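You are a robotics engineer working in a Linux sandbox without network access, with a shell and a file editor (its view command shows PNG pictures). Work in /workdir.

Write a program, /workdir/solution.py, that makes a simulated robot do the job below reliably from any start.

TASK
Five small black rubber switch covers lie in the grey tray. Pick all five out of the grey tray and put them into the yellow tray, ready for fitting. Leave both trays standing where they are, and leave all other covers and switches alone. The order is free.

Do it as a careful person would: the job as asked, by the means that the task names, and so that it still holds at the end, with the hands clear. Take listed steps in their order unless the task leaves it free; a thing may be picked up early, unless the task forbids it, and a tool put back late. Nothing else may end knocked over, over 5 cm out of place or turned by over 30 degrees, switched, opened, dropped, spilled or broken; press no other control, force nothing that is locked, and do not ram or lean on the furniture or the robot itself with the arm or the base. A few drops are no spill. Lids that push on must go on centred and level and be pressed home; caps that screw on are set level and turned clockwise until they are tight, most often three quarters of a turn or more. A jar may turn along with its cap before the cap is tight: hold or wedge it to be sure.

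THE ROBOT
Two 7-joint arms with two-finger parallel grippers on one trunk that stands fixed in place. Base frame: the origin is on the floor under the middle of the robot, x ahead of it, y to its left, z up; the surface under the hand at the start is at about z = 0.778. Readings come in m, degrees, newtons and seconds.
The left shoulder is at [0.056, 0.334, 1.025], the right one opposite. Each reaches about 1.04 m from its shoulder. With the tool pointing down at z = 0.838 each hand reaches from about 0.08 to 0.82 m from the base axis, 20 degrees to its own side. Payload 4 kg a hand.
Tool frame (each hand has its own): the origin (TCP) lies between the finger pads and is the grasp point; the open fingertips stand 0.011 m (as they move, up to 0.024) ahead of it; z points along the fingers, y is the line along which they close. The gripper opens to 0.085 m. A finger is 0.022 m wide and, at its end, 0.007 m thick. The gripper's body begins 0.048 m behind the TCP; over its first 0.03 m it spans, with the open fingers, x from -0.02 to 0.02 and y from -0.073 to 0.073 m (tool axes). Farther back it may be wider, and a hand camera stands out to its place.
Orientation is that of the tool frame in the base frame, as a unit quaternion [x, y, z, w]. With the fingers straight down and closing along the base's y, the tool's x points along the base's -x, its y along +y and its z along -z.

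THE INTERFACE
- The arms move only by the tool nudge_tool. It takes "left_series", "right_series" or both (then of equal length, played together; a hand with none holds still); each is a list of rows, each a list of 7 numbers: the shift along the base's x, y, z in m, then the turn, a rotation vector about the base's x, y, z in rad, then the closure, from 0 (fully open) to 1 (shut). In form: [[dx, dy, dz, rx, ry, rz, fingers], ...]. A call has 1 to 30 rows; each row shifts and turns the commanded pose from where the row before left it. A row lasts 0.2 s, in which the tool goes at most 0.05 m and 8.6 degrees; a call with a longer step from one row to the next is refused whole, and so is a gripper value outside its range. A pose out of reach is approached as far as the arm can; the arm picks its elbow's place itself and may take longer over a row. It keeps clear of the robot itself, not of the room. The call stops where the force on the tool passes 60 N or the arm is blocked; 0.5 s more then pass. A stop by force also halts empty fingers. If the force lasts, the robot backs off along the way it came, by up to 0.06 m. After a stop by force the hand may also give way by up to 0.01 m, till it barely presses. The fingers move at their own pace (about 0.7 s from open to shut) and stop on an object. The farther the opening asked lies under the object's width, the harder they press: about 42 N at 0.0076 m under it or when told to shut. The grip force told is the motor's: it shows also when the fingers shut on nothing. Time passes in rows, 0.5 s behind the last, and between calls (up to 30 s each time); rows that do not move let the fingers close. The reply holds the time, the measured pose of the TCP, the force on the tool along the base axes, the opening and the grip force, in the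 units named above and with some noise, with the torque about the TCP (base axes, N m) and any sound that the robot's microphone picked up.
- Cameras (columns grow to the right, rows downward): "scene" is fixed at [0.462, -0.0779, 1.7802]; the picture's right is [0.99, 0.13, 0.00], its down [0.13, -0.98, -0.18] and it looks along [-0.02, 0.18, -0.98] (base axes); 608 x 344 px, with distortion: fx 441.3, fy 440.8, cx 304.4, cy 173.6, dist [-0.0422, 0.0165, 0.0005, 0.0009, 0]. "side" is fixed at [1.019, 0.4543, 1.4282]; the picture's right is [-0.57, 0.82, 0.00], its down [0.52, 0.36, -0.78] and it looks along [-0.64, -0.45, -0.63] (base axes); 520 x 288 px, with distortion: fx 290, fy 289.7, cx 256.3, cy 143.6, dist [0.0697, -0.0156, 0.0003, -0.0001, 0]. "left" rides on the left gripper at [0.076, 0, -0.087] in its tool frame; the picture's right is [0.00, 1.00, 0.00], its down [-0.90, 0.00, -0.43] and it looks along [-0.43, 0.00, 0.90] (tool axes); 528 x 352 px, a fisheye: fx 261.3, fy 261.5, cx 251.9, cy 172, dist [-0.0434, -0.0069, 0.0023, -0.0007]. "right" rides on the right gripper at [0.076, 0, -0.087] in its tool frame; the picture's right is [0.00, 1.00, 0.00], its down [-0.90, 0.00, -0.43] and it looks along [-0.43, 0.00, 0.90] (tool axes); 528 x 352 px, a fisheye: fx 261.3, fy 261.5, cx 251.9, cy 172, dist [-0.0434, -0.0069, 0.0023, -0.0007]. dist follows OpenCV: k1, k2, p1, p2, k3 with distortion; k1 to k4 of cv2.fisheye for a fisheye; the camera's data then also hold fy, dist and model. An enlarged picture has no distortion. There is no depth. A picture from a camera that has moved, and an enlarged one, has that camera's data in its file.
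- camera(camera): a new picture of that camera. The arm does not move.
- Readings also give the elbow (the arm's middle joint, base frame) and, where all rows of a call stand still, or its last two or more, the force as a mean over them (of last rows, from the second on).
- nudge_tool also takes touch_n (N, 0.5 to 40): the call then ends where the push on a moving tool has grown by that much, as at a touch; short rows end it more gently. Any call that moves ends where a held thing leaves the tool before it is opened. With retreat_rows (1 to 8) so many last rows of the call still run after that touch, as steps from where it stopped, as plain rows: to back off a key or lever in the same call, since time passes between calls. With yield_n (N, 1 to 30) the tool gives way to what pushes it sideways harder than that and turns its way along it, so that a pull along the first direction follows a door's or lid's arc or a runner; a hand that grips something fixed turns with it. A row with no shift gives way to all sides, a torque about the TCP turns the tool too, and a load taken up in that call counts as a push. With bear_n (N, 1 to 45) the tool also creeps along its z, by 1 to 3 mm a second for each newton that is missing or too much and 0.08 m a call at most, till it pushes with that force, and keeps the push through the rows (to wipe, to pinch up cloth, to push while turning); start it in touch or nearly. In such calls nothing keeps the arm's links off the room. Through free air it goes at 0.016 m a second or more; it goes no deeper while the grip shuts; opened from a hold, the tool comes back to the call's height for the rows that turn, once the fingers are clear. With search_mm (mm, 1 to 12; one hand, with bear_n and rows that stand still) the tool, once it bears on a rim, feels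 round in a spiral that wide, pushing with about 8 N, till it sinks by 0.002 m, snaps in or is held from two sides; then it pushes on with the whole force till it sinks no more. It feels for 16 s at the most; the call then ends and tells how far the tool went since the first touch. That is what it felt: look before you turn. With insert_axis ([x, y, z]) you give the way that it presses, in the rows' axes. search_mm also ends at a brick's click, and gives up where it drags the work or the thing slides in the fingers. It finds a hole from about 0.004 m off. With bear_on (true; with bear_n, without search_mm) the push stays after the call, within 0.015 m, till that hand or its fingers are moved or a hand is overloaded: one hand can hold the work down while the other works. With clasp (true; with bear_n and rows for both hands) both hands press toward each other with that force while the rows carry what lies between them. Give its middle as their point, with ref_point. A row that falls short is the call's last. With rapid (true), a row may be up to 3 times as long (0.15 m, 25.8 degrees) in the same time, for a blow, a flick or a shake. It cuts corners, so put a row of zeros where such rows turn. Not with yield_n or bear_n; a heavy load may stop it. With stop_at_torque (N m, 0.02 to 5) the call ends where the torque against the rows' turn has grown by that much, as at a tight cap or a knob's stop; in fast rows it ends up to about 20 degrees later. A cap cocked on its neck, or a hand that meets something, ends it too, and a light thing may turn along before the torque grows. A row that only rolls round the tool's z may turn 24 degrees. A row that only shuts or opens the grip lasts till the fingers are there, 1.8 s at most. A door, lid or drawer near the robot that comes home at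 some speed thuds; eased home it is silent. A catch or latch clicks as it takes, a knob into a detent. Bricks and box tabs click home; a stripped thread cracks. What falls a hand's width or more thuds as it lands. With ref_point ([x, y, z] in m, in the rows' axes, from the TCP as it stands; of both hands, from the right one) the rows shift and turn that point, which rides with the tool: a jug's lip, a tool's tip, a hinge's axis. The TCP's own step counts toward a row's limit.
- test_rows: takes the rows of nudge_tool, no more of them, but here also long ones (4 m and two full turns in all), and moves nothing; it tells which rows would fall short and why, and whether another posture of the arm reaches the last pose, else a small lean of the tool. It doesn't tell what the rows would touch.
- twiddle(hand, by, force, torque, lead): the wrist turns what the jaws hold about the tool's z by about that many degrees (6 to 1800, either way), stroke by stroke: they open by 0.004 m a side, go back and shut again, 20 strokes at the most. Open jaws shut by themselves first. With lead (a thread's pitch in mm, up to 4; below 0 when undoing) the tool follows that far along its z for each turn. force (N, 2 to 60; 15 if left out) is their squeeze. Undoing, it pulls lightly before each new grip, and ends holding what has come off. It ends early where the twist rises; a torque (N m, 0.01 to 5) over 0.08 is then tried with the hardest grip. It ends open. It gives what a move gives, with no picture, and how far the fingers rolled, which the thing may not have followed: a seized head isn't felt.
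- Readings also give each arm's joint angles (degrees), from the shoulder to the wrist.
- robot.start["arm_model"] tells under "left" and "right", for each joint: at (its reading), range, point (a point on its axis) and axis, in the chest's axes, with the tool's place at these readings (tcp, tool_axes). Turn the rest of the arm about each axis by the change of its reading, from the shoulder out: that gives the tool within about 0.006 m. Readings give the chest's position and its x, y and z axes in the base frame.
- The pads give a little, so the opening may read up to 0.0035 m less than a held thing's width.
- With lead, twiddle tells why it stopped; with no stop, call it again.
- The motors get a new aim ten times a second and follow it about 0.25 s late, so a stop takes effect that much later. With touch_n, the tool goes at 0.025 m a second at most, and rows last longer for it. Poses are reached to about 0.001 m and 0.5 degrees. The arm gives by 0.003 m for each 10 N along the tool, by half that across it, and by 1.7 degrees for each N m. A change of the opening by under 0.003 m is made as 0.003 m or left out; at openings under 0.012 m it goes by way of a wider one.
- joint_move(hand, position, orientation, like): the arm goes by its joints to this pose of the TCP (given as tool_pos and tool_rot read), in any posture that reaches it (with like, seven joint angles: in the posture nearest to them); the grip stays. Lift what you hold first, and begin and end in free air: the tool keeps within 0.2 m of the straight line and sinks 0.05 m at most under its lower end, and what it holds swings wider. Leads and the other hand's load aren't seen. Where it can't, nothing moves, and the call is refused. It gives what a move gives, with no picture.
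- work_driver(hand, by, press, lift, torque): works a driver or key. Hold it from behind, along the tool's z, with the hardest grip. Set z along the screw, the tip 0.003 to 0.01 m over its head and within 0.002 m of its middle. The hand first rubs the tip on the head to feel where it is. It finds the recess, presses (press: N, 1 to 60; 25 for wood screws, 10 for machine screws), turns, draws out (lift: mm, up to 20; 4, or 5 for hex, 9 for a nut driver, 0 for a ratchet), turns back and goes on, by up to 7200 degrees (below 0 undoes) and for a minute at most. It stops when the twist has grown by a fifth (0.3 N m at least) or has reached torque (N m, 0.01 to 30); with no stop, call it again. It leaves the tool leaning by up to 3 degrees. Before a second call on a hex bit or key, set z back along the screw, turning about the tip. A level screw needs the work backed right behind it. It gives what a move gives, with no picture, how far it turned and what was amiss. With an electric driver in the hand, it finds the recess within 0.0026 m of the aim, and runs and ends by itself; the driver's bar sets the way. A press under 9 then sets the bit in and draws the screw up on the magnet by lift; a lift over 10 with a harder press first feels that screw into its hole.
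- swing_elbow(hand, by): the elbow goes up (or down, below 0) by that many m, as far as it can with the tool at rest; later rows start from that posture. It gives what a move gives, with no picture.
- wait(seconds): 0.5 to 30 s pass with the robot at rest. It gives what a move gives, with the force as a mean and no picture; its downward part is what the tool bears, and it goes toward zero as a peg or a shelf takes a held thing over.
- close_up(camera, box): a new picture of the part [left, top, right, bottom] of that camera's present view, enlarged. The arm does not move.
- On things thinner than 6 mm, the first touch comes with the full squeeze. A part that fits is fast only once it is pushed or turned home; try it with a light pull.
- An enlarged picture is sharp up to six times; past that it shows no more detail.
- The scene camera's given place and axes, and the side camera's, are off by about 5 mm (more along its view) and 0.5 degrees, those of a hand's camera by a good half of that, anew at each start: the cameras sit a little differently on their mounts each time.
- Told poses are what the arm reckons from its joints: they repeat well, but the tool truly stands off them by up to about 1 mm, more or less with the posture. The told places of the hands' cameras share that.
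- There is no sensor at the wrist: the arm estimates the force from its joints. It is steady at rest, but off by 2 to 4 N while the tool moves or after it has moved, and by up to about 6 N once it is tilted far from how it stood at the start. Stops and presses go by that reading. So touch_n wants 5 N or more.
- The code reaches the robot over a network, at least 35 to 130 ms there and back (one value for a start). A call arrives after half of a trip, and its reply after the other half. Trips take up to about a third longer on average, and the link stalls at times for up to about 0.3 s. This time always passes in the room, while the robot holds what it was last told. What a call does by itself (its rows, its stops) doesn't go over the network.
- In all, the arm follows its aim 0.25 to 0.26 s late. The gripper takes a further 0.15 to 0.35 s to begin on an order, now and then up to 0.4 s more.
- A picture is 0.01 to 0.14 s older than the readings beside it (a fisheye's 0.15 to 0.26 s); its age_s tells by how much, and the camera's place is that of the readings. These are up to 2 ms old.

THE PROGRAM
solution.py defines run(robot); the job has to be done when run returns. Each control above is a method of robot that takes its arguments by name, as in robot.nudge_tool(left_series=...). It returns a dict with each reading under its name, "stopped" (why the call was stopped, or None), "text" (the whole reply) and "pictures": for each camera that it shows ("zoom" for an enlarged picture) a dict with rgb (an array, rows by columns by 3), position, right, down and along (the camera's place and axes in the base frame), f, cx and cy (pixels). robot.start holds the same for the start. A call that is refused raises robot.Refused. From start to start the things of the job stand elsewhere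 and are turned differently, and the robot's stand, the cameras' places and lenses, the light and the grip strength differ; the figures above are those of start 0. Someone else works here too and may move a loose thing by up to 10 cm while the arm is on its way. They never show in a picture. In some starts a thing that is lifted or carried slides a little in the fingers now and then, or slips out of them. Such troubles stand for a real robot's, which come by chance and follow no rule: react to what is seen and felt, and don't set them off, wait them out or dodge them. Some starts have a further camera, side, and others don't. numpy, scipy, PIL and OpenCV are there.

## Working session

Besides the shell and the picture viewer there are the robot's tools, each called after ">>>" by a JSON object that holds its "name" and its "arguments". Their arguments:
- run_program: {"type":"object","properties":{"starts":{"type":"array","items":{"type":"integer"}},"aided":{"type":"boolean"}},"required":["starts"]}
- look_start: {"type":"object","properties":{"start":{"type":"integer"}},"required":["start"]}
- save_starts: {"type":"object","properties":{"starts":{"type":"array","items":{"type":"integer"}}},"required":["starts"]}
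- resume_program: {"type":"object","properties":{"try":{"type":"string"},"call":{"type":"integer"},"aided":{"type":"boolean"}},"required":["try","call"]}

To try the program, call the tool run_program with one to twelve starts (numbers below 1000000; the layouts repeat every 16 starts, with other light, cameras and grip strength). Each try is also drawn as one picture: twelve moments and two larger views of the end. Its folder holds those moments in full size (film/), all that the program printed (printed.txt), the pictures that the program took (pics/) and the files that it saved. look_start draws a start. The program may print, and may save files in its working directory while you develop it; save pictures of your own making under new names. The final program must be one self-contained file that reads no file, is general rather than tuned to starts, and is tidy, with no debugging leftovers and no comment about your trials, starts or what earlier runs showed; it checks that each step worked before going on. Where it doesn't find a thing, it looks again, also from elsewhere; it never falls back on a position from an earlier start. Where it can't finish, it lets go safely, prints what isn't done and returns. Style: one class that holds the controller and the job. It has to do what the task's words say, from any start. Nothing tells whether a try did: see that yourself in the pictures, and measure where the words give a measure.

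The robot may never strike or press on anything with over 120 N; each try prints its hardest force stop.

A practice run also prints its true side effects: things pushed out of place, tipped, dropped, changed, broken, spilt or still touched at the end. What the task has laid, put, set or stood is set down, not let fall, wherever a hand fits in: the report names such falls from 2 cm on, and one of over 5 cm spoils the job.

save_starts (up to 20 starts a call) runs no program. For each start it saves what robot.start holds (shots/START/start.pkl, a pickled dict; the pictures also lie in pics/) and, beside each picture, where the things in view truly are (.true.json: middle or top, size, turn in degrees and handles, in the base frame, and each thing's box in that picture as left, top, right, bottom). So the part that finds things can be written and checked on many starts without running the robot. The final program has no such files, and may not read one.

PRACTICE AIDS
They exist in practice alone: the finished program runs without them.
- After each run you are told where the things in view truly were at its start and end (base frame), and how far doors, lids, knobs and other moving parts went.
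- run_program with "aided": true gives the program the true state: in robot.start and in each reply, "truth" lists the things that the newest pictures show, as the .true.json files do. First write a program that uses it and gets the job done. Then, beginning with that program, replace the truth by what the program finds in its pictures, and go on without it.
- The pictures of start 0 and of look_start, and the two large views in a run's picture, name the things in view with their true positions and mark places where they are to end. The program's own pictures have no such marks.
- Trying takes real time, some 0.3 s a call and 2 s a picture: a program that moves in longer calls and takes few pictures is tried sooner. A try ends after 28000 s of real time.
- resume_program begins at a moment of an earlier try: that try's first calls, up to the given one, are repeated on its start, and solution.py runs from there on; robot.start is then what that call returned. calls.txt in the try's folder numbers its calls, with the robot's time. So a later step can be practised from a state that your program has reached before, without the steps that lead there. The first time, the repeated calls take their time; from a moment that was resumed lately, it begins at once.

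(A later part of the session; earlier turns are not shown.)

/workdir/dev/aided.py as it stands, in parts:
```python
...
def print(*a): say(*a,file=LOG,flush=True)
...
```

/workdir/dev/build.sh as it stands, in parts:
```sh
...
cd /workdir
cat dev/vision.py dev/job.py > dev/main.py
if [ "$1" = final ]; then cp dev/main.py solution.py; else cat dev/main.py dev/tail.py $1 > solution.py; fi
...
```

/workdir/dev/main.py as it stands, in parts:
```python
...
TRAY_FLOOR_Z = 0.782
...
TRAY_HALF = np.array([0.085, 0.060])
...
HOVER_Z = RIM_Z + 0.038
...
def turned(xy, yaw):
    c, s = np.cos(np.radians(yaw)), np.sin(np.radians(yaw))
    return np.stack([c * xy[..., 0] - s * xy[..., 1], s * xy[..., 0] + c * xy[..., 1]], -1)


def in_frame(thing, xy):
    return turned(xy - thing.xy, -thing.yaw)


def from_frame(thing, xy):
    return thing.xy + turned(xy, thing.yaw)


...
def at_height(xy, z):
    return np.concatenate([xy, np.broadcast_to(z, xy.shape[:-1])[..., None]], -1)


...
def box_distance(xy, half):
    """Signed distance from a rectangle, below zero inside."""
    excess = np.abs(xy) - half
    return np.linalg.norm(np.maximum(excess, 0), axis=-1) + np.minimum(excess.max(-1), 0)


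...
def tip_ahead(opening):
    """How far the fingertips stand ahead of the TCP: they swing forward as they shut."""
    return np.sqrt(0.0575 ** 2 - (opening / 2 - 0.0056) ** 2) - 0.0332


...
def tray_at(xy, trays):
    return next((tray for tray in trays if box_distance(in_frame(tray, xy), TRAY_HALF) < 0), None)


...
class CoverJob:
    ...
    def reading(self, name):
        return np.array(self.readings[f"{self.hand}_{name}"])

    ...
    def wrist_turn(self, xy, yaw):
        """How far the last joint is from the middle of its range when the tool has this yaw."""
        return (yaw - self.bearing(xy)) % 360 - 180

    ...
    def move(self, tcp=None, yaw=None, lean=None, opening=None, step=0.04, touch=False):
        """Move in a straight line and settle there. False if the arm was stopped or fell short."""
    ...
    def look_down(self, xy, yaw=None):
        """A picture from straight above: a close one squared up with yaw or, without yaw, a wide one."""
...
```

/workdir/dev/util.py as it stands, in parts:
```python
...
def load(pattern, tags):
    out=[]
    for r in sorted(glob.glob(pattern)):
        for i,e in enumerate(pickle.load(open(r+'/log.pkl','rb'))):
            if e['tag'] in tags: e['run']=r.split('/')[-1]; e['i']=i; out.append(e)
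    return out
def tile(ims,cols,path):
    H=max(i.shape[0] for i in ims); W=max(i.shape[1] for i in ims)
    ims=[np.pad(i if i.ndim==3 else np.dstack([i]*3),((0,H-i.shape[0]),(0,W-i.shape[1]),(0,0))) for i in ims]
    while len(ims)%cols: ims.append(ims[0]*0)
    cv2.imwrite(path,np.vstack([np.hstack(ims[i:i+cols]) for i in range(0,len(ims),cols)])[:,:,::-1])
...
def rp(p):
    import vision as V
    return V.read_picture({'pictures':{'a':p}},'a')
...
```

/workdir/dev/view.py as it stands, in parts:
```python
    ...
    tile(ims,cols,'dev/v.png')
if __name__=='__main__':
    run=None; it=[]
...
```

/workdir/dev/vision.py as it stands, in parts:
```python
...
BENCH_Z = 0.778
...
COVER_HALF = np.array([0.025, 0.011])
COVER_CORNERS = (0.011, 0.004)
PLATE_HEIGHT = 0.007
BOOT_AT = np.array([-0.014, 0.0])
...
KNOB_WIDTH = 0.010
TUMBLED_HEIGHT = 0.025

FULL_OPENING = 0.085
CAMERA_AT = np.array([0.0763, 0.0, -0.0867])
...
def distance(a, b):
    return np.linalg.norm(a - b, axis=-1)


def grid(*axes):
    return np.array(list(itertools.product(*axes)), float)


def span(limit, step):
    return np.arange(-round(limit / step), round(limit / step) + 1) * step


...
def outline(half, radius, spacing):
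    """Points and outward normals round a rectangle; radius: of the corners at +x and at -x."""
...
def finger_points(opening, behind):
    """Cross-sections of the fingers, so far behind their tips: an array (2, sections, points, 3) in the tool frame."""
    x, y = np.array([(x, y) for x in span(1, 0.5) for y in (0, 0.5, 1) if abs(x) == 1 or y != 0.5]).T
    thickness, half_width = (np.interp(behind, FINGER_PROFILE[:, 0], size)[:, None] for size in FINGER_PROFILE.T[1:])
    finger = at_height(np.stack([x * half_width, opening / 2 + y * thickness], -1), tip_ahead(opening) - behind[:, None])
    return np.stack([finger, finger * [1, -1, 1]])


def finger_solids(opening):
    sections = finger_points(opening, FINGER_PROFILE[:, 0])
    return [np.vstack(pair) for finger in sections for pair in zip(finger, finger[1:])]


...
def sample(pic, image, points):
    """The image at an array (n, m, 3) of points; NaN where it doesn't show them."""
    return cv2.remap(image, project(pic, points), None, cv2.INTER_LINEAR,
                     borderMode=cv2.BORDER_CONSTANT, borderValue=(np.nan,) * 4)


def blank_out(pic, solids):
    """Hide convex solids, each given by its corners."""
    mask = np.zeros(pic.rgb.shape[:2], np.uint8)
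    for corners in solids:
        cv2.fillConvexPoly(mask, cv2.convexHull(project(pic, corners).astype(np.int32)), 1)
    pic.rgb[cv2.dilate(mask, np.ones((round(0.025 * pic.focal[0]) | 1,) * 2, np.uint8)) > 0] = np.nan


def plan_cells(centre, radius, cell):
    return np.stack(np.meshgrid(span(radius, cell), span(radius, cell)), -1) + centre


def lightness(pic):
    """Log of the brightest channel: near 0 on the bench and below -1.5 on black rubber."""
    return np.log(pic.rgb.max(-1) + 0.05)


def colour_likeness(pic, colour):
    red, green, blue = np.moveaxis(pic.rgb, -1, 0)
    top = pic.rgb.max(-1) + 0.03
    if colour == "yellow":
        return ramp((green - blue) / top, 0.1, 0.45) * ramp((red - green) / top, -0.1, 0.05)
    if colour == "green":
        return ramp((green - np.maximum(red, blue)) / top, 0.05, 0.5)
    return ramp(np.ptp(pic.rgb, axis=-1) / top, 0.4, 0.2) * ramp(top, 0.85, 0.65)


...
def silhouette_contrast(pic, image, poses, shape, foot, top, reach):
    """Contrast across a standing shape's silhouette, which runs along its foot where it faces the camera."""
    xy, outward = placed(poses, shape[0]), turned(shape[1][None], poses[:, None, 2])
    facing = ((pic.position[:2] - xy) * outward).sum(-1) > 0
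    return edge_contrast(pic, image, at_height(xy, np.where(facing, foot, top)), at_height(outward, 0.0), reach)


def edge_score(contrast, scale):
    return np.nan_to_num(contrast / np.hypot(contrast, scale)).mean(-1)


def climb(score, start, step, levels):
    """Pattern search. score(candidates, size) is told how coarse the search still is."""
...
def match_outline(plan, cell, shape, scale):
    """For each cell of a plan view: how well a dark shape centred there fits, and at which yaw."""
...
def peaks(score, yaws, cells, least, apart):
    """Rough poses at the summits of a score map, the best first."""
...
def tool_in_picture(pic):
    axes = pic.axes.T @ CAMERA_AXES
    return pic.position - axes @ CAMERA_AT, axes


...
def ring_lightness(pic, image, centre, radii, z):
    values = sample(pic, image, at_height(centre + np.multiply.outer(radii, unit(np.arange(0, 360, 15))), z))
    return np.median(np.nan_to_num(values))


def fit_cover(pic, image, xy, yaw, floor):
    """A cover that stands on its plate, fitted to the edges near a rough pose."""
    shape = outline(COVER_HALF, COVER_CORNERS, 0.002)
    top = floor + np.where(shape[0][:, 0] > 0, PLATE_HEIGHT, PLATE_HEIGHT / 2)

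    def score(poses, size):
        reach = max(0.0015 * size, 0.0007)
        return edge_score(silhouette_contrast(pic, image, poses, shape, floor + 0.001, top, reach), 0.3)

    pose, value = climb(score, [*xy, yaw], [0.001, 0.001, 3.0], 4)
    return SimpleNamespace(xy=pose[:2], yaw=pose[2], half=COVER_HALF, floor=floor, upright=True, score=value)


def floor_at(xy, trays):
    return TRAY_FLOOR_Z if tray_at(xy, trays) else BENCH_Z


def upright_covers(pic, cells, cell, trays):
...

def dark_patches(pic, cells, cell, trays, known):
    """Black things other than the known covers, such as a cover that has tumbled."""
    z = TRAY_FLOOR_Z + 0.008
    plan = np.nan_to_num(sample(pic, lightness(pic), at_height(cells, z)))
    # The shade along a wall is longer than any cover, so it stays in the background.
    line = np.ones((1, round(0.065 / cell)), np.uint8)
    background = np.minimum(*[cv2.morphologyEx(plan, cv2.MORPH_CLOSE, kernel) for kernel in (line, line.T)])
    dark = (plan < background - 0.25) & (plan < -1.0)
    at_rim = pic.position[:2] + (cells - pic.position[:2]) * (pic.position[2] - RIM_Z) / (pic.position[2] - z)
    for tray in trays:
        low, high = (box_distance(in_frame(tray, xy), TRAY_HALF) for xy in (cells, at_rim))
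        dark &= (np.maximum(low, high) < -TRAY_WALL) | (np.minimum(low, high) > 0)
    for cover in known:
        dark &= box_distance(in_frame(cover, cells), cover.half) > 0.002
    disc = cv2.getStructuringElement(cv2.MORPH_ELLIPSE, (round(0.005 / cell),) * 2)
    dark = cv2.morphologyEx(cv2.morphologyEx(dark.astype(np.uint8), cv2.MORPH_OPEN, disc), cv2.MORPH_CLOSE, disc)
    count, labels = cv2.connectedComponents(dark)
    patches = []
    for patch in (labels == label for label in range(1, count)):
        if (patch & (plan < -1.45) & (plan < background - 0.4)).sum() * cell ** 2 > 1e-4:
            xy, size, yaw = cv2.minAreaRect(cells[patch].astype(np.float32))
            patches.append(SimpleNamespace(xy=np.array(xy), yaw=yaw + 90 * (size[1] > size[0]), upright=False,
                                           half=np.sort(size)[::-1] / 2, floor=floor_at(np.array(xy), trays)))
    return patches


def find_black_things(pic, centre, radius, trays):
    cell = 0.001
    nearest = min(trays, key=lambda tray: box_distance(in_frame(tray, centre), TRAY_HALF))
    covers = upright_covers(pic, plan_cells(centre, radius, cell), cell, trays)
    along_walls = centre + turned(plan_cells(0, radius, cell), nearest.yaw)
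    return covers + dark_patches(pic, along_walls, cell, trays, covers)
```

View /workdir/dev/v.png

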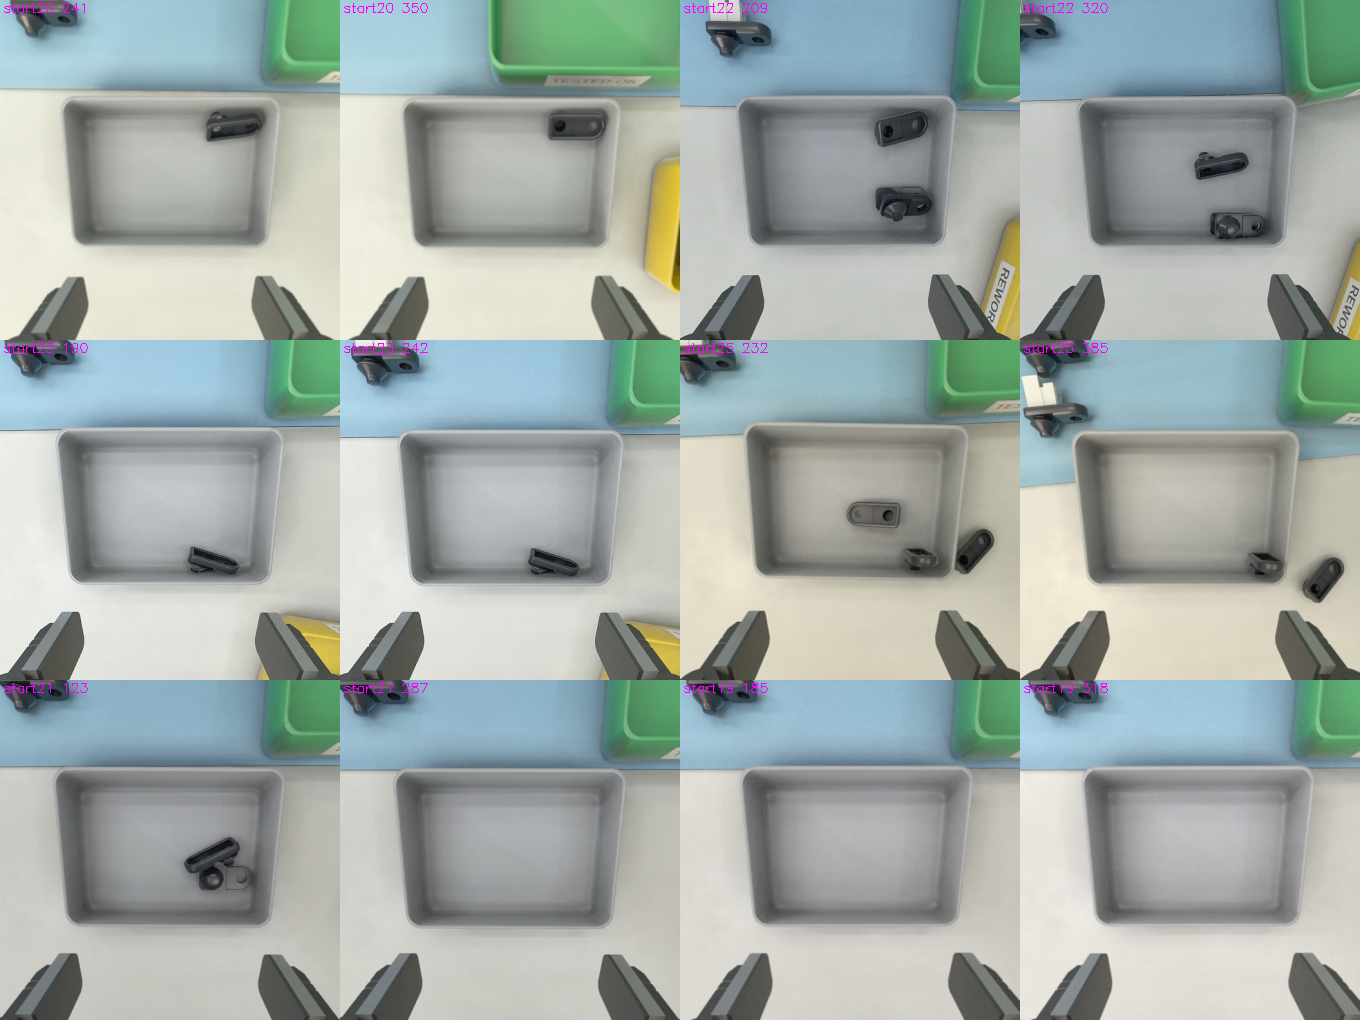

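```bash
cd /workdir && for r in 20:350 23:190 25:232 22:209; do s=${r%:*}; n=${r#*:}; k=$(awk -v n=$n '/INJECT/{c++} $1==n && $2=="inspect"{print c; exit}' runs/012_start$s/log.txt); echo start $s spy $n real $((n+k)); sed -n "$((n+k))p" runs/012_start$s/calls.txt | cut -c1-100; done
cat > dev/exp1.py <<'EOF'

np.set_printoptions(precision=4, suppress=True, linewidth=170)
def _state(job, robot, name):
    t = job.trays.get('grey')
    if t is not None: job.look_down(t.xy, t.yaw)
    r = robot.close_up(camera='left', box=[122, 0, 382, 260]); T = r['truth']
    cv2.imwrite(name + '.png', r['pictures']['zoom']['rgb'][:, :, ::-1])
    g = [x for x in T if x['name'].startswith('grey')][0]
    tray = SimpleNamespace(xy=np.array(g['centre'][:2]), yaw=g['yaw']); job.trays['grey'] = tray
    cs = [x for x in T if x['name'] == 'new rubber cover' and tray_at(np.array(x['centre'][:2]), [tray])]
    print(name, 'tray', tray.xy, round(tray.yaw), [(in_frame(tray, np.array(c['centre'][:2])), c['centre'][2], round(c['yaw'] - tray.yaw), c['tilt']) for c in cs])
    return tray, cs
def run(robot):
    job = CoverJob(robot); job.readings = robot.wait(seconds=0.5)
    tray, cs = _state(job, robot, 's0')
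    for k in range(2):
        c = max(cs, key=lambda c: box_distance(in_frame(tray, np.array(c['centre'][:2])), TRAY_HALF) + 0.1 * c['centre'][2])
        loc = in_frame(tray, np.array(c['centre'][:2]))
        at = np.clip(loc, -(TRAY_HALF - 0.003 - [0.014, 0.017]), TRAY_HALF - 0.003 - [0.014, 0.017])
        xy = from_frame(tray, at); yaw = tray.yaw
        if abs(job.wrist_turn(xy, yaw)) > 90: yaw += 180
        job.move(at_height(xy, HOVER_Z), yaw, 0, 0)
        job.move(at_height(xy, TRAY_FLOOR_Z + 0.003 + tip_ahead(0)), yaw, 0, step=0.003, touch=True)
        print('touch at tip height', job.reading('tool_pos')[2] - tip_ahead(0) - TRAY_FLOOR_Z, job.reading('contact_force'), job.readings['stopped'])
        d = -np.sign(loc) * [0.02, 0.02]
        job.move(job.reading('tool_pos') + at_height(turned(d, tray.yaw), -PRESS), step=0.003)
        print('dragged', job.reading('tool_pos')[2] - tip_ahead(0) - TRAY_FLOOR_Z, job.reading('contact_force'), job.readings['stopped'])
        tray, cs = _state(job, robot, 's%d' % (k + 1))
PRESS = 0.0005
EOF
cat dev/main.py dev/exp1.py > solution.py
```

```text
start 20 spy 350 real 355
355 587.3 s close_up
start 23 spy 190 real 194
194 358.0 s close_up
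start 25 spy 232 real 237
237 449.2 s close_up
start 22 spy 209 real 212
212 359.9 s close_up
```

>>> {"name": "resume_program", "arguments": {"try": "012_start20", "call": 355, "aided": true}}

```text
start 20: the program ran to its end; ended at 621 s after 16 calls; force stops 0; side effects: counting tray was pushed out of place; new rubber cover was let fall 4 cm into its place; picture: runs/013_start20/film.png
truly, at the start (base frame, m): new rubber cover middle [0.691, 0.068, 0.79], turned -133.0 degrees; yellow rework tray middle [0.447, -0.124, 0.8], turned 47.0 degrees; new rubber cover middle [0.706, 0.12, 0.79], turned -135.0 degrees; new rubber cover middle [0.647, 0.055, 0.79], turned -133.0 degrees; new rubber cover middle [0.743, 0.084, 0.79], turned -135.0 degrees; new rubber cover middle [0.684, 0.013, 0.79], turned -135.0 degrees; parts scale tare button middle [0.597, -0.349, 0.799], slid to -0.0 (shut 0.0, open 0.002); green OK tray middle [0.682, -0.138, 0.802], turned -135.0 degrees; tester's air valve middle [0.85, -0.221, 0.968], turned to 90.0 degrees (shut 0.0, open 90.0); parts scale middle [0.697, -0.371, 0.789], turned -135.0 degrees; cover's boot middle [0.656, 0.065, 0.8], slid to 0.0 (shut 0.0, open 0.004); count reset button middle [0.905, -0.177, 0.968], slid to -0.0 (shut 0.0, open 0.004); cover's boot middle [0.716, 0.13, 0.8], slid to 0.0 (shut 0.0, open 0.004); grey counting tray middle [0.7, 0.078, 0.8], turned -135.0 degrees; cover's boot middle [0.752, 0.093, 0.8], slid to 0.0 (shut 0.0, open 0.004)
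truly, at the end (base frame, m): new rubber cover middle [0.453, -0.158, 0.79], turned -43.0 degrees; yellow rework tray middle [0.447, -0.125, 0.8], turned 47.0 degrees; new rubber cover middle [0.455, -0.074, 0.79], turned 137.0 degrees; new rubber cover middle [0.427, -0.106, 0.79], turned 137.0 degrees; new rubber cover middle [0.399, -0.137, 0.79], turned 137.0 degrees; new rubber cover middle [0.629, -0.016, 0.79], turned -139.0 degrees; grey counting tray middle [0.635, 0.055, 0.8], turned -133.0 degrees; cover's boot middle [0.642, -0.005, 0.785], slid to 0.0001 (shut 0.0, open 0.004); cover's boot middle [0.465, -0.083, 0.8], slid to 0.0 (shut 0.0, open 0.004); green OK tray middle [0.682, -0.138, 0.802], turned -135.0 degrees; cover's boot middle [0.437, -0.116, 0.8], slid to 0.0 (shut 0.0, open 0.004); cover's boot middle [0.443, -0.149, 0.8], slid to 0.0 (shut 0.0, open 0.004); rubber cover middle [0.86, 0.061, 0.791], turned -135.0 degrees; covered door switch middle [0.871, 0.049, 0.791], turned -135.0 degrees; cover's boot middle [0.409, -0.147, 0.8], slid to 0.0 (shut 0.0, open 0.004); rubber cover middle [0.886, 0.024, 0.791], turned -135.0 degrees
truly, parts that move: parts scale tare button slides from 0 (shut) to 2 (open) mm: -0 at the start, -0 to -0 on the way, -0 at the end; tester's air valve turns from 0 (shut) to 90 (open) degrees: 90 at the start, 90 to 90 on the way, 90 at the end; cover's boot slides from 0 (shut) to 4 (open) mm: 0 at the start, 0 to 3.7 on the way, 0 at the end; count reset button slides from 0 (shut) to 4 (open) mm: -0 at the start, -0 to -0 on the way, -0 at the end; start button slides from 0 (shut) to 4 (open) mm: -0 at the start, -0 to -0 on the way, -0 at the end
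s0 tray [0.633 0.008] -135 [(array([0.0573, 0.046 ]), 0.795, 0, 152)]
touch at tip height 0.009773345371234532 [-0.8 -1.2  1. ] stopped in row 19 (left hand): the force on the tool changed by as much as was asked; the commanded pose now lies on the row's line, as far along as the tool got
dragged 0.010373345371234577 [0.3 0.2 1.9] None
s1 tray [0.634 0.031] -134 [(array([0.0545, 0.0457]), 0.79, -2, 160)]
touch at tip height 0.00997334537123451 [-1.5 -1.2 -0.3] stopped in row 18 (left hand): the force on the tool changed by as much as was asked; the commanded pose now lies on the row's line, as far along as the tool got
dragged 0.01007334537123461 [-0.7 -1.7  1.9] None
s2 tray [0.635 0.055] -133 [(array([0.056, 0.044]), 0.79, -6, 161)]
```

>>> {"name": "resume_program", "arguments": {"try": "012_start23", "call": 194, "aided": true}}

```text
start 23: the program ran to its end; ended at 390 s after 16 calls; force stops 0; side effects: new rubber cover was let fall 4 cm into its place; picture: runs/014_start23/film.png
truly, at the start (base frame, m): new rubber cover middle [0.691, 0.068, 0.79], turned -133.0 degrees; yellow rework tray middle [0.448, 0.073, 0.8], turned 35.0 degrees; new rubber cover middle [0.706, 0.121, 0.79], turned -135.0 degrees; new rubber cover middle [0.647, 0.055, 0.79], turned -133.0 degrees; new rubber cover middle [0.743, 0.084, 0.79], turned -135.0 degrees; new rubber cover middle [0.684, 0.013, 0.79], turned -135.0 degrees; parts scale tare button middle [0.597, -0.349, 0.799], slid to -0.0 (shut 0.0, open 0.002); green OK tray middle [0.682, -0.138, 0.802], turned -135.0 degrees; cover's boot middle [0.694, 0.023, 0.8], slid to 0.0 (shut 0.0, open 0.004); parts scale middle [0.697, -0.371, 0.789], turned -135.0 degrees; tester's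 air valve middle [0.85, -0.221, 0.968], turned to 90.0 degrees (shut 0.0, open 90.0)
truly, at the end (base frame, m): new rubber cover middle [0.4, 0.072, 0.79], turned 125.0 degrees; yellow rework tray middle [0.449, 0.073, 0.8], turned 35.0 degrees; new rubber cover middle [0.433, 0.095, 0.79], turned 124.0 degrees; new rubber cover middle [0.448, 0.039, 0.79], turned 124.0 degrees; new rubber cover middle [0.648, 0.09, 0.793], turned -154.0 degrees; new rubber cover middle [0.468, 0.12, 0.79], turned 125.0 degrees; cover's boot middle [0.656, 0.105, 0.79], slid to 0.0 (shut 0.0, open 0.004); grey counting tray middle [0.71, 0.083, 0.8], turned -137.0 degrees; cover's boot middle [0.475, 0.109, 0.8], slid to 0.0 (shut 0.0, open 0.004); cover's boot middle [0.862, 0.079, 0.791], slid to 0.0 (shut 0.0, open 0.004); rubber cover middle [0.86, 0.062, 0.791], turned -135.0 degrees; covered door switch middle [0.871, 0.05, 0.791], turned -135.0 degrees; cover's boot middle [0.441, 0.084, 0.8], slid to 0.0 (shut 0.0, open 0.004); rubber cover middle [0.886, 0.024, 0.791], turned -135.0 degrees; covered door switch middle [0.898, 0.012, 0.791], turned -135.0 degrees; green OK tray middle [0.682, -0.138, 0.802], turned -135.0 degrees
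truly, parts that move: parts scale tare button slides from 0 (shut) to 2 (open) mm: -0 at the start, -0 to -0 on the way, -0 at the end; cover's boot slides from 0 (shut) to 4 (open) mm: 0 at the start, 0 to 0.1 on the way, 0 at the end; tester's air valve turns from 0 (shut) to 90 (open) degrees: 90 at the start, 90 to 90 on the way, 90 at the end; count reset button slides from 0 (shut) to 4 (open) mm: -0 at the start, -0 to -0 on the way, -0 at the end
s0 tray [0.704 0.077] -136 [(array([ 0.0404, -0.0474]), 0.793, -17, 107)]
touch at tip height 0.0232733453712346 [-0.2  1.2  1.5] stopped in row 15 (left hand): the force on the tool changed by as much as was asked; the commanded pose now lies on the row's line, as far along as the tool got
dragged 0.022673345371234555 [-2.3  1.7  0.3] None
s1 tray [0.708 0.081] -136 [(array([ 0.0397, -0.0481]), 0.793, -17, 107)]
touch at tip height 0.02307334537123451 [-0.4  0.9  1.4] stopped in row 14 (left hand): the force on the tool changed by as much as was asked; the commanded pose now lies on the row's line, as far along as the tool got
dragged 0.022773345371234543 [-1.4  1.1  0.3] None
s2 tray [0.71  0.083] -137 [(array([ 0.0406, -0.0474]), 0.793, -17, 108)]
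```

```bash
cd /workdir && cat > dev/mkset.py <<'EOF'
import sys,pickle,glob,hashlib; sys.path.insert(0,'dev')
from util import *
from types import SimpleNamespace as NS
import vision as V
out=[]
for r in sorted(sum([glob.glob('runs/%s_*'%p) for p in sys.argv[1:]],[])):
    try: L=pickle.load(open(r+'/log.pkl','rb'))
    except Exception: continue
    trays={}; seen=set()
    for e in L:
        for t in e['truth'] or []:
            if t['name'].endswith('tray') and t['name'].split()[0] in('grey','yellow','green'): trays[t['name'].split()[0]]=NS(xy=np.array(t['centre'][:2]),yaw=t['yaw'])
        if e['tag'] in('inspect','strays_near') and e['pic']['rgb'].shape[0]==e['pic']['rgb'].shape[1]:
            T=[t for t in e['truth'] if t['name']=='new rubber cover']
            key=(tuple(np.round(np.array(e['pic']['position'])/0.02)),tuple(sorted((round(t['centre'][0]/0.004),round(t['centre'][1]/0.004),round(t['tilt']/10)) for t in T)))
            if key in seen: continue
            seen.add(key)
            out.append(dict(run=r[5:],n=e['n'],tag=e['tag'],pic=e['pic'],offset=e['offset'],T=T,all=e['truth'],trays=dict(trays)))
print(len(out), sum(e['tag']=='inspect' for e in out)); pickle.dump(out,open('dev/set.pkl','wb'))
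EOF
python dev/mkset.py 009 010 011 012
cat > dev/feat.py <<'EOF'
import sys,pickle; sys.path.insert(0,'dev')
from util import *
from vision import *
from multiprocessing import Pool
def mkpic(e):
    pic=rp(e['pic']); tcp,ax=tool_in_picture(pic); pic.position=pic.position+ax@e['offset']
    blank_out(pic,[tcp+f@ax.T for f in finger_solids(0.085)]); return pic
def f(e):
    pic=mkpic(e); trays=list(e['trays'].values()); centre=pic.position[:2]; cell=0.001
    cells=plan_cells(centre,0.11,cell); image=lightness(pic)
    plan=sample(pic,image,at_height(cells,TRAY_FLOOR_Z+0.004))
    score,yaws=match_outline(plan,cell,outline(COVER_HALF,0.007,2*cell),0.06)
    rows=[]
    for g in peaks(score,yaws,cells,0.4,0.015):
        floor=floor_at(g.xy,trays)
        ways=[fit_cover(pic,image,g.xy,g.yaw+t,floor) for t in (0,180)]
        ends=np.array([ring_lightness(pic,image,from_frame(g,end*BOOT_AT),[0.0065,0.008],floor+0.008) for end in (1,-1)])
        c=ways[np.argmax([w.score for w in ways]-0.3*ends)]
        inside=np.nan_to_num(sample(pic,image,at_height(from_frame(c,grid(span(0.022,0.002),span(0.008,0.002)))[None],floor+0.008)))
        core=[ring_lightness(pic,image,from_frame(c,end*BOOT_AT),[0.001,0.002,0.003],floor+0.016) for end in (1,-1)]
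        ring=ring_lightness(pic,image,from_frame(c,BOOT_AT),[0.0065,0.008],floor+0.010)
        t=min(e['T'],key=lambda t:distance(c.xy,t['centre'][:2]),default=None)
        d=distance(c.xy,t['centre'][:2]) if t else 1
        home=next((k for k,tr in e['trays'].items() if tray_at(c.xy,[tr])),'out')
        rows.append(dict(run=e['run'],n=e['n'],tag=e['tag'],home=home,xy=c.xy,yaw=c.yaw,score=c.score,other=min(w.score for w in ways),ends=ends.min(),p5=np.percentile(inside,5),p15=np.percentile(inside,15),med=np.median(inside),core=core,ring=ring,d=d,tilt=t['tilt'] if t else -1,dyaw=(c.yaw-t['yaw']+180)%360-180 if t else 0,r=distance(c.xy,centre)))
    return rows
if __name__=='__main__':
    S=pickle.load(open('dev/set.pkl','rb'))
    with Pool(2) as p: R=sum(p.map(f,S,8),[])
    pickle.dump(R,open('dev/feat.pkl','wb')); print(len(R))
EOF
time OMP_NUM_THREADS=1 python dev/feat.py
cat > dev/plotf.py <<'EOF'
import pickle,numpy as np,cv2
R=[r for r in pickle.load(open('dev/feat.pkl','rb')) if r['r']<0.1]
def cls(r): return 3 if r['d']>0.009 else 0 if r['tilt']<20 else 1 if r['tilt']>145 else 2
col=[(0,160,0),(255,0,0),(0,160,255),(0,0,255)]
def plot(fx,fy,xr,yr,name):
    im=np.full((400,440,3),255,np.uint8)
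    for v in np.linspace(*xr,6): x=int(30+400*(v-xr[0])/(xr[1]-xr[0])); cv2.line(im,(x,0),(x,380),(225,)*3); cv2.putText(im,'%.2f'%v,(x-16,395),0,0.35,(0,0,0))
    for v in np.linspace(*yr,7): y=int(380-370*(v-yr[0])/(yr[1]-yr[0])); cv2.line(im,(30,y),(440,y),(225,)*3); cv2.putText(im,'%.1f'%v,(0,y+3),0,0.35,(0,0,0))
    for r in sorted(R,key=lambda r:[0,2,3,1][cls(r)]):
        cv2.circle(im,(int(30+400*(fx(r)-xr[0])/(xr[1]-xr[0])),int(380-370*(fy(r)-yr[0])/(yr[1]-yr[0]))),2,col[cls(r)],-1)
    cv2.putText(im,name,(40,14),0,0.5,(0,0,0)); return im
S=lambda r:r['score']
ims=[plot(S,lambda r:r['ends'],(0,1),(-3,0),'ends'),plot(S,lambda r:r['p5'],(0,1),(-3,0),'p5'),plot(lambda r:r['core'][0]-r['ring'],lambda r:r['core'][0],(-1.5,1),(-3,0),'core vs core-ring')]
cv2.imwrite('dev/v.png',np.hstack(ims))
EOF
python dev/plotf.py
```

```text
634 571
19142
real	2m9.948s
user	4m14.019s
sys	0m2.668s
```

View /workdir/dev/v.png

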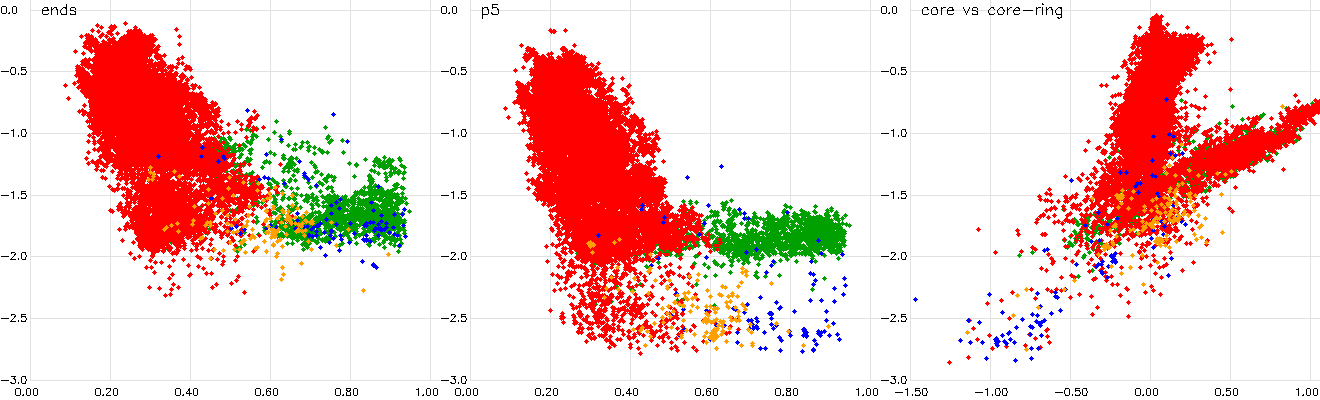

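```bash
cd /workdir && cat > dev/feat2.py <<'EOF'
import sys,pickle; sys.path.insert(0,'dev')
from feat import *
import collections
R=pickle.load(open('dev/feat.pkl','rb')); S={(e['run'],e['n']):e for e in pickle.load(open('dev/set.pkl','rb'))}
G=collections.defaultdict(list)
for r in R:
    if r['score']>0.45 and r['p5']<-1.0: G[r['run'],r['n']].append(r)
out=[]
for k,rows in G.items():
    pic=mkpic(S[k]); image=lightness(pic); keep=[]
    for r in sorted(rows,key=lambda r:-r['score']):
        c=SimpleNamespace(xy=r['xy'],yaw=r['yaw'],half=COVER_HALF)
        spine=from_frame(c,np.outer(span(0.018,0.006),[1,0]))
        if all(box_distance(in_frame(o,spine),o.half).min()>0.002 for o in keep):
            keep.append(c)
            inside=np.nan_to_num(sample(pic,image,at_height(from_frame(c,grid(span(0.022,0.001),span(0.008,0.001)))[None],TRAY_FLOOR_Z+0.01)))
            r['P']={p:np.percentile(inside,p) for p in (0,1,2,5,10,20,30,50)}
            out.append(r)
pickle.dump(out,open('dev/feat2.pkl','wb'))
EOF
python dev/feat2.py
sed -i "s/feat.pkl/feat2.pkl/; s/^ims=.*/ims=[plot(S,lambda r:r['P'][5],(0.4,1),(-3,0),'p5 vs score'),plot(S,lambda r:r['P'][1],(0.4,1),(-3,0),'p1 vs score'),plot(lambda r:r['P'][20],lambda r:r['P'][1],(-3,-0.5),(-3,0),'p1 vs p20')]/; s/\[0,2,3,1\]/[0,2,1,3]/" dev/plotf.py; python dev/plotf.py
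```

```text
(no output)
```

View /workdir/dev/v.png

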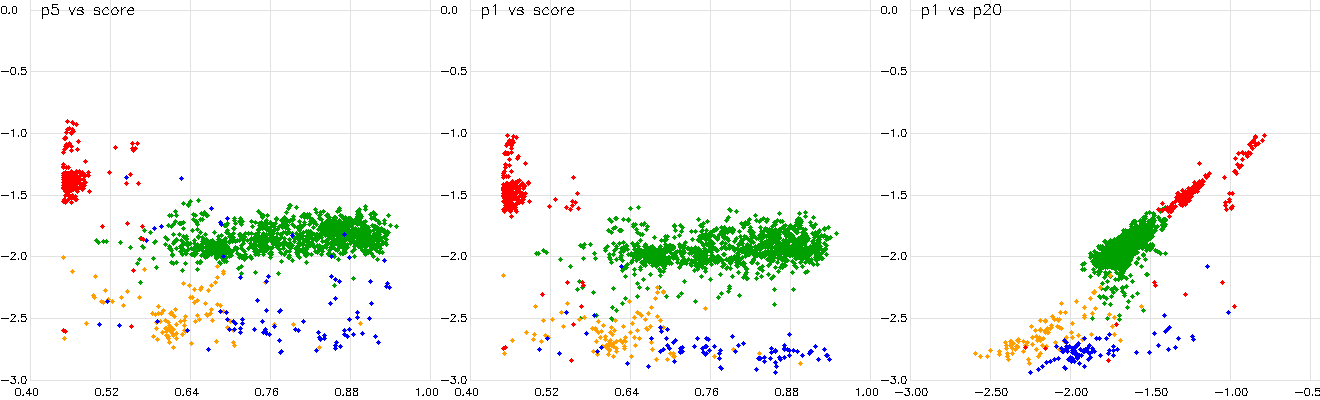

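```bash
cd /workdir && cat > dev/crops.py <<'EOF'
import sys,pickle; sys.path.insert(0,'dev')
from feat import *
R=[r for r in pickle.load(open('dev/feat2.pkl','rb')) if r['r']<0.1]; S={(e['run'],e['n']):e for e in pickle.load(open('dev/set.pkl','rb'))}
def crop(r):
    pic=mkpic(S[r['run'],r['n']]); c=SimpleNamespace(xy=r['xy'],yaw=r['yaw'])
    im=sample(pic,pic.rgb,at_height(from_frame(c,plan_cells(0,0.036,0.0005)),0.79))
    im=(255*np.clip(np.nan_to_num(im),0,1)**0.6).astype(np.uint8).copy()
    cv2.putText(im,'%s %d t%d'%(r['run'][8:],r['n'],r['tilt']),(2,10),0,0.36,(255,0,255)); cv2.putText(im,'%.2f %.2f d%.0f'%(r['score'],r['P'][1],min(r['d']*1000,99)),(2,140),0,0.36,(255,0,255))
    return im
def uniq(L):
    seen=set(); o=[]
    for r in L:
        k=(r['run'],tuple(np.round(r['xy']/0.01)))
        if k not in seen: seen.add(k); o.append(r)
    return o
A=uniq([r for r in R if r['d']<0.009 and r['tilt']<20 and r['P'][1]<-2.25])[:9]
B=uniq([r for r in R if r['d']>0.009 and r['score']>0.52])[:9]
C=uniq([r for r in R if r['d']<0.009 and r['tilt']>20 and r['P'][1]>-2.4])[:9]
D=uniq([r for r in R if r['d']<0.009 and r['tilt']<20 and r['score']<0.59])[:9]
ims=[]
for L in (A,B,C,D): ims+=[crop(r) for r in L]+[np.zeros((145,145,3),np.uint8)]*(9-len(L))
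tile(ims,9,'dev/v.png')
EOF
python dev/crops.py
```

```text
(no output)
```

View /workdir/dev/v.png

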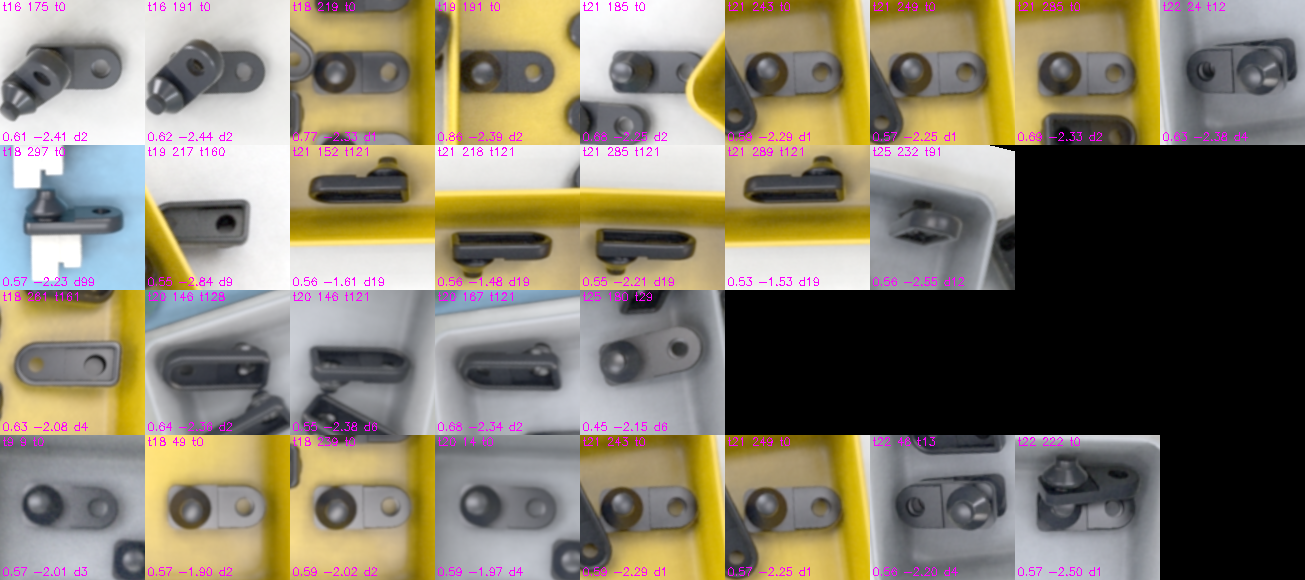

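```bash
cd /workdir && cp dev/vision.py dev/vision_v1.py && cp dev/job.py dev/job_v1.py && python - <<'EOF'
v=open('dev/vision.py').read()
def rep(s,a,b):
    assert s.count(a)==1,(a,s.count(a)); return s.replace(a,b)
v=rep(v,'''def colour_likeness(pic, colour):''','''def rubber_image(pic):
    """Like lightness, but colour counts as light, so that even shiny rubber is darker than a coloured tray."""
    return np.log(pic.rgb.max(-1) + np.ptp(pic.rgb, axis=-1) + 0.05)


def colour_likeness(pic, colour):''')
a=v.index('def fit_cover('); b=v.index('def dark_patches(')
v=v[:a]+'''def shades(pic, image, thing, half):
    """The image all over a rectangle in the thing's frame; 0 where it isn't shown."""
    xy = from_frame(thing, grid(span(half[0], 0.001), span(half[1], 0.001)))
    return np.nan_to_num(sample(pic, image, at_height(xy[None], TRAY_FLOOR_Z + 0.01)))


def darkest(pic, image, cover):
    return np.percentile(shades(pic, image, cover, COVER_HALF - 0.003), 1)


def fit_cover(pic, image, xy, yaw, floor, upright=True):
    """A cover fitted to the edges near a rough pose. The plate of a tumbled one lies higher."""
    shape = outline(COVER_HALF, COVER_CORNERS, 0.002)
    foot, top = (0.001, np.where(shape[0][:, 0] > 0, 1, 0.5) * PLATE_HEIGHT) if upright else (0.007, 0.014)

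    def score(poses, size):
        reach = max(0.0015 * size, 0.0007)
        return edge_score(silhouette_contrast(pic, image, poses, shape, floor + foot, floor + top, reach), 0.3)

    pose, value = climb(score, [*xy, yaw], [0.001, 0.001, 3.0], 4)
    return SimpleNamespace(xy=pose[:2], yaw=pose[2], half=COVER_HALF, floor=floor, upright=upright, score=value)


def floor_at(xy, trays):
    return TRAY_FLOOR_Z if tray_at(xy, trays) else BENCH_Z


def outlined_covers(pic, cells, cell, trays):
    """The covers whose whole outline shows."""
    image = rubber_image(pic)
    plan = sample(pic, image, at_height(cells, TRAY_FLOOR_Z + 0.004))
    score, yaws = match_outline(plan, cell, outline(COVER_HALF, 0.007, 2 * cell), 0.06)
    fits = []
    for guess in peaks(score, yaws, cells, 0.45, 0.015):
        shade, floor = darkest(pic, image, guess), floor_at(guess.xy, trays)
        if shade < -1.3:
            # Only the hollow underside is this dark. On top, the boot's end is the squarer and the darker one.
            upright = shade > HOLLOW_SHADE
            ends = [ring_lightness(pic, image, from_frame(guess, end * BOOT_AT), [0.0065, 0.008], floor + 0.008)
                    for end in (1, -1)]
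            ways = [fit_cover(pic, image, guess.xy, guess.yaw + turn, floor, upright) for turn in (0, 180)]
            fits.append(ways[np.argmax([way.score - 0.3 * upright * end for way, end in zip(ways, ends)])])
    covers = []
    for cover in sorted(fits, key=lambda fit: -fit.score):
        spine = from_frame(cover, np.outer(span(0.018, 0.006), [1, 0]))
        if cover.score > 0.55 and all(box_distance(in_frame(o, spine), o.half).min() > 0.002 for o in covers):
            covers.append(cover)
    return covers


'''+v[b:]
v=rep(v,'TUMBLED_HEIGHT = 0.025\n','TUMBLED_HEIGHT = 0.025\nHOLLOW_SHADE = -2.2\n')
v=rep(v,'plan = np.nan_to_num(sample(pic, lightness(pic), at_height(cells, z)))','plan = np.nan_to_num(sample(pic, rubber_image(pic), at_height(cells, z)))')
v=rep(v,'covers = upright_covers(pic','covers = outlined_covers(pic')
v=rep(v,'''    finger = at_height(np.stack([x * half_width, opening / 2 + y * thickness], -1), tip_ahead(opening) - behind[:, None])
''','''    sections = np.stack([x * half_width, opening / 2 + y * thickness], -1)
    finger = at_height(sections, tip_ahead(opening) - behind[:, None])
''')
open('dev/vision.py','w').write(v)
EOF
cat > dev/t_all.py <<'EOF'
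import sys,pickle; sys.path.insert(0,'dev')
from feat import *
import collections
def g(e):
    pic=mkpic(e); trays=list(e['trays'].values()); centre=pic.position[:2]
    home=next((k for k,t in e['trays'].items() if distance(t.xy,centre)<0.03),None) if e['tag']=='inspect' else None
    if home: centre=e['trays'][home].xy
    th=find_black_things(pic,centre,0.11,trays)
    ok=(lambda xy: tray_at(np.array(xy),[e['trays'][home]]) is not None) if home else (lambda xy: distance(np.array(xy),centre)<0.08 and not tray_at(np.array(xy),trays))
    th=[t for t in th if ok(t.xy)]; rows=[]; im=rubber_image(pic)
    for c in th:
        t=min(e['T'],key=lambda t:distance(c.xy,t['centre'][:2]),default=None); d=distance(c.xy,t['centre'][:2]) if t else 1
        rows.append(dict(run=e['run'],n=e['n'],home=home,xy=c.xy,yaw=c.yaw,up=c.upright,patch=not hasattr(c,'score'),score=getattr(c,'score',0),P={1:darkest(pic,im,c)},d=d,tilt=t['tilt'] if t else -1,dyaw=(c.yaw-t['yaw']+180)%360-180 if t else 0,r=0,miss=False))
    for t in e['T']:
        if ok(t['centre'][:2]) and all(distance(c.xy,t['centre'][:2])>0.012 for c in th):
            rows.append(dict(run=e['run'],n=e['n'],home=home,xy=np.array(t['centre'][:2]),yaw=t['yaw'],miss=True,tilt=t['tilt'],score=0,P={1:0},d=0,r=0))
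    return rows
def report(R):
    F=[r for r in R if not r['miss']]
    print('found',len(F),'missed',sum(r['miss'] for r in R),'false',sum(r['d']>0.012 for r in F))
    for name,lo,hi in(('upright',0,5),('askew',5,60),('side',60,145),('upside',145,181)):
        for kind,sel in(('up',lambda r:r['up']),('tumbled',lambda r:not r['up'] and not r['patch']),('patch',lambda r:r['patch'])):
            L=[r for r in F if r['d']<=0.012 and lo<=r['tilt']<hi and sel(r)]
            if L: print(name,kind,len(L),'d mm',np.percentile([r['d']*1000 for r in L],[50,90,100]).round(1),'flip',sum(abs(r['dyaw'])>90 for r in L),'dyaw',np.percentile([abs((r['dyaw']+90)%180-90) for r in L],[90,100]).round(),'shade',np.percentile([r['P'][1] for r in L],[0,5,95,100]).round(2),'score',np.percentile([r['score'] for r in L],[0,2]).round(2))
if __name__=='__main__':
    S=pickle.load(open('dev/set.pkl','rb'))
    with Pool(2) as p: R=sum(p.map(g,S,8),[])
    pickle.dump(R,open('dev/all.pkl','wb')); report(R)
EOF
time OMP_NUM_THREADS=1 python dev/t_all.py
```

```text
found 1429 missed 17 false 18
upright up 1193 d mm [1.2 2.4 7.7] flip 14 dyaw [2. 3.] shade [-2.27 -1.96 -1.62 -1.45] score [0.56 0.63]
upright tumbled 3 d mm [2.5 2.7 2.8] flip 2 dyaw [3. 4.] shade [-2.53 -2.52 -2.29 -2.27] score [0.61 0.62]
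upright patch 19 d mm [ 6.3 11.6 11.9] flip 19 dyaw [20. 26.] shade [-2.69 -2.68 -1.92 -1.86] score [0. 0.]
askew up 6 d mm [3.7 4.  4.3] flip 5 dyaw [2. 2.] shade [-2.13 -2.13 -1.75 -1.66] score [0.55 0.56]
askew tumbled 4 d mm [2.6 6.1 7.6] flip 2 dyaw [3. 3.] shade [-2.39 -2.39 -2.24 -2.23] score [0.55 0.55]
askew patch 9 d mm [ 6.   8.  10.1] flip 9 dyaw [10. 15.] shade [-2.43 -2.42 -1.99 -1.9 ] score [0. 0.]
side up 5 d mm [2.2 6.  8.2] flip 3 dyaw [2. 3.] shade [-2.15 -2.15 -2.13 -2.13] score [0.59 0.6 ]
side tumbled 72 d mm [1.8 5.7 9. ] flip 21 dyaw [ 8. 76.] shade [-2.81 -2.76 -2.32 -2.21] score [0.55 0.55]
side patch 27 d mm [ 3.1  6.3 10. ] flip 14 dyaw [81. 82.] shade [-2.79 -2.74 -1.98 -1.95] score [0. 0.]
upside up 2 d mm [2.5 2.6 2.6] flip 0 dyaw [1. 1.] shade [-2.82 -2.82 -2.77 -2.76] score [0.92 0.92]
upside tumbled 68 d mm [2.1 3.6 4.5] flip 1 dyaw [3. 4.] shade [-2.87 -2.84 -2.51 -2.32] score [0.57 0.61]
upside patch 3 d mm [4.  4.5 4.6] flip 2 dyaw [6. 8.] shade [-2.83 -2.82 -2.64 -2.63] score [0. 0.]
real	2m13.846s
user	4m21.039s
sys	0m2.155s
```

```bash
cd /workdir && cat > dev/crops.py <<'EOF'
import sys,pickle; sys.path.insert(0,'dev')
from feat import *
R=pickle.load(open('dev/all.pkl','rb')); S={(e['run'],e['n']):e for e in pickle.load(open('dev/set.pkl','rb'))}
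def crop(r):
    pic=mkpic(S[r['run'],r['n']]); c=SimpleNamespace(xy=r['xy'],yaw=r['yaw'])
    im=sample(pic,pic.rgb,at_height(from_frame(c,plan_cells(0,0.036,0.0005)),0.79))
    im=(255*np.clip(np.nan_to_num(im),0,1)**0.6).astype(np.uint8).copy()
    cv2.putText(im,'%s %d t%d'%(r['run'][9:],r['n'],r['tilt']),(2,10),0,0.36,(255,0,255)); cv2.putText(im,'%.2f %.2f d%.0f'%(r['score'],r['P'][1],min(r['d']*1000,99)),(2,140),0,0.36,(255,0,255))
    return im
def uniq(L):
    seen=set(); o=[]
    for r in L:
        k=(r['run'],tuple(np.round(r['xy']/0.015)))
        if k not in seen: seen.add(k); o.append(r)
    return o[:9]
F=[r for r in R if not r['miss']]
rows=[uniq([r for r in R if r['miss']]),uniq([r for r in F if r['d']>0.012]),uniq([r for r in F if r['d']<=0.012 and r['tilt']<5 and r['up'] and (abs(r['dyaw'])>90 or r['d']>0.004)]),uniq([r for r in F if r['d']<=0.012 and r['tilt']<5 and not r['up']])]
ims=[]
for L in rows: ims+=[crop(r) for r in L]+[np.zeros((145,145,3),np.uint8)]*(9-len(L))
tile(ims,9,'dev/v.png')
EOF
python dev/crops.py
```

```text
(no output)
```

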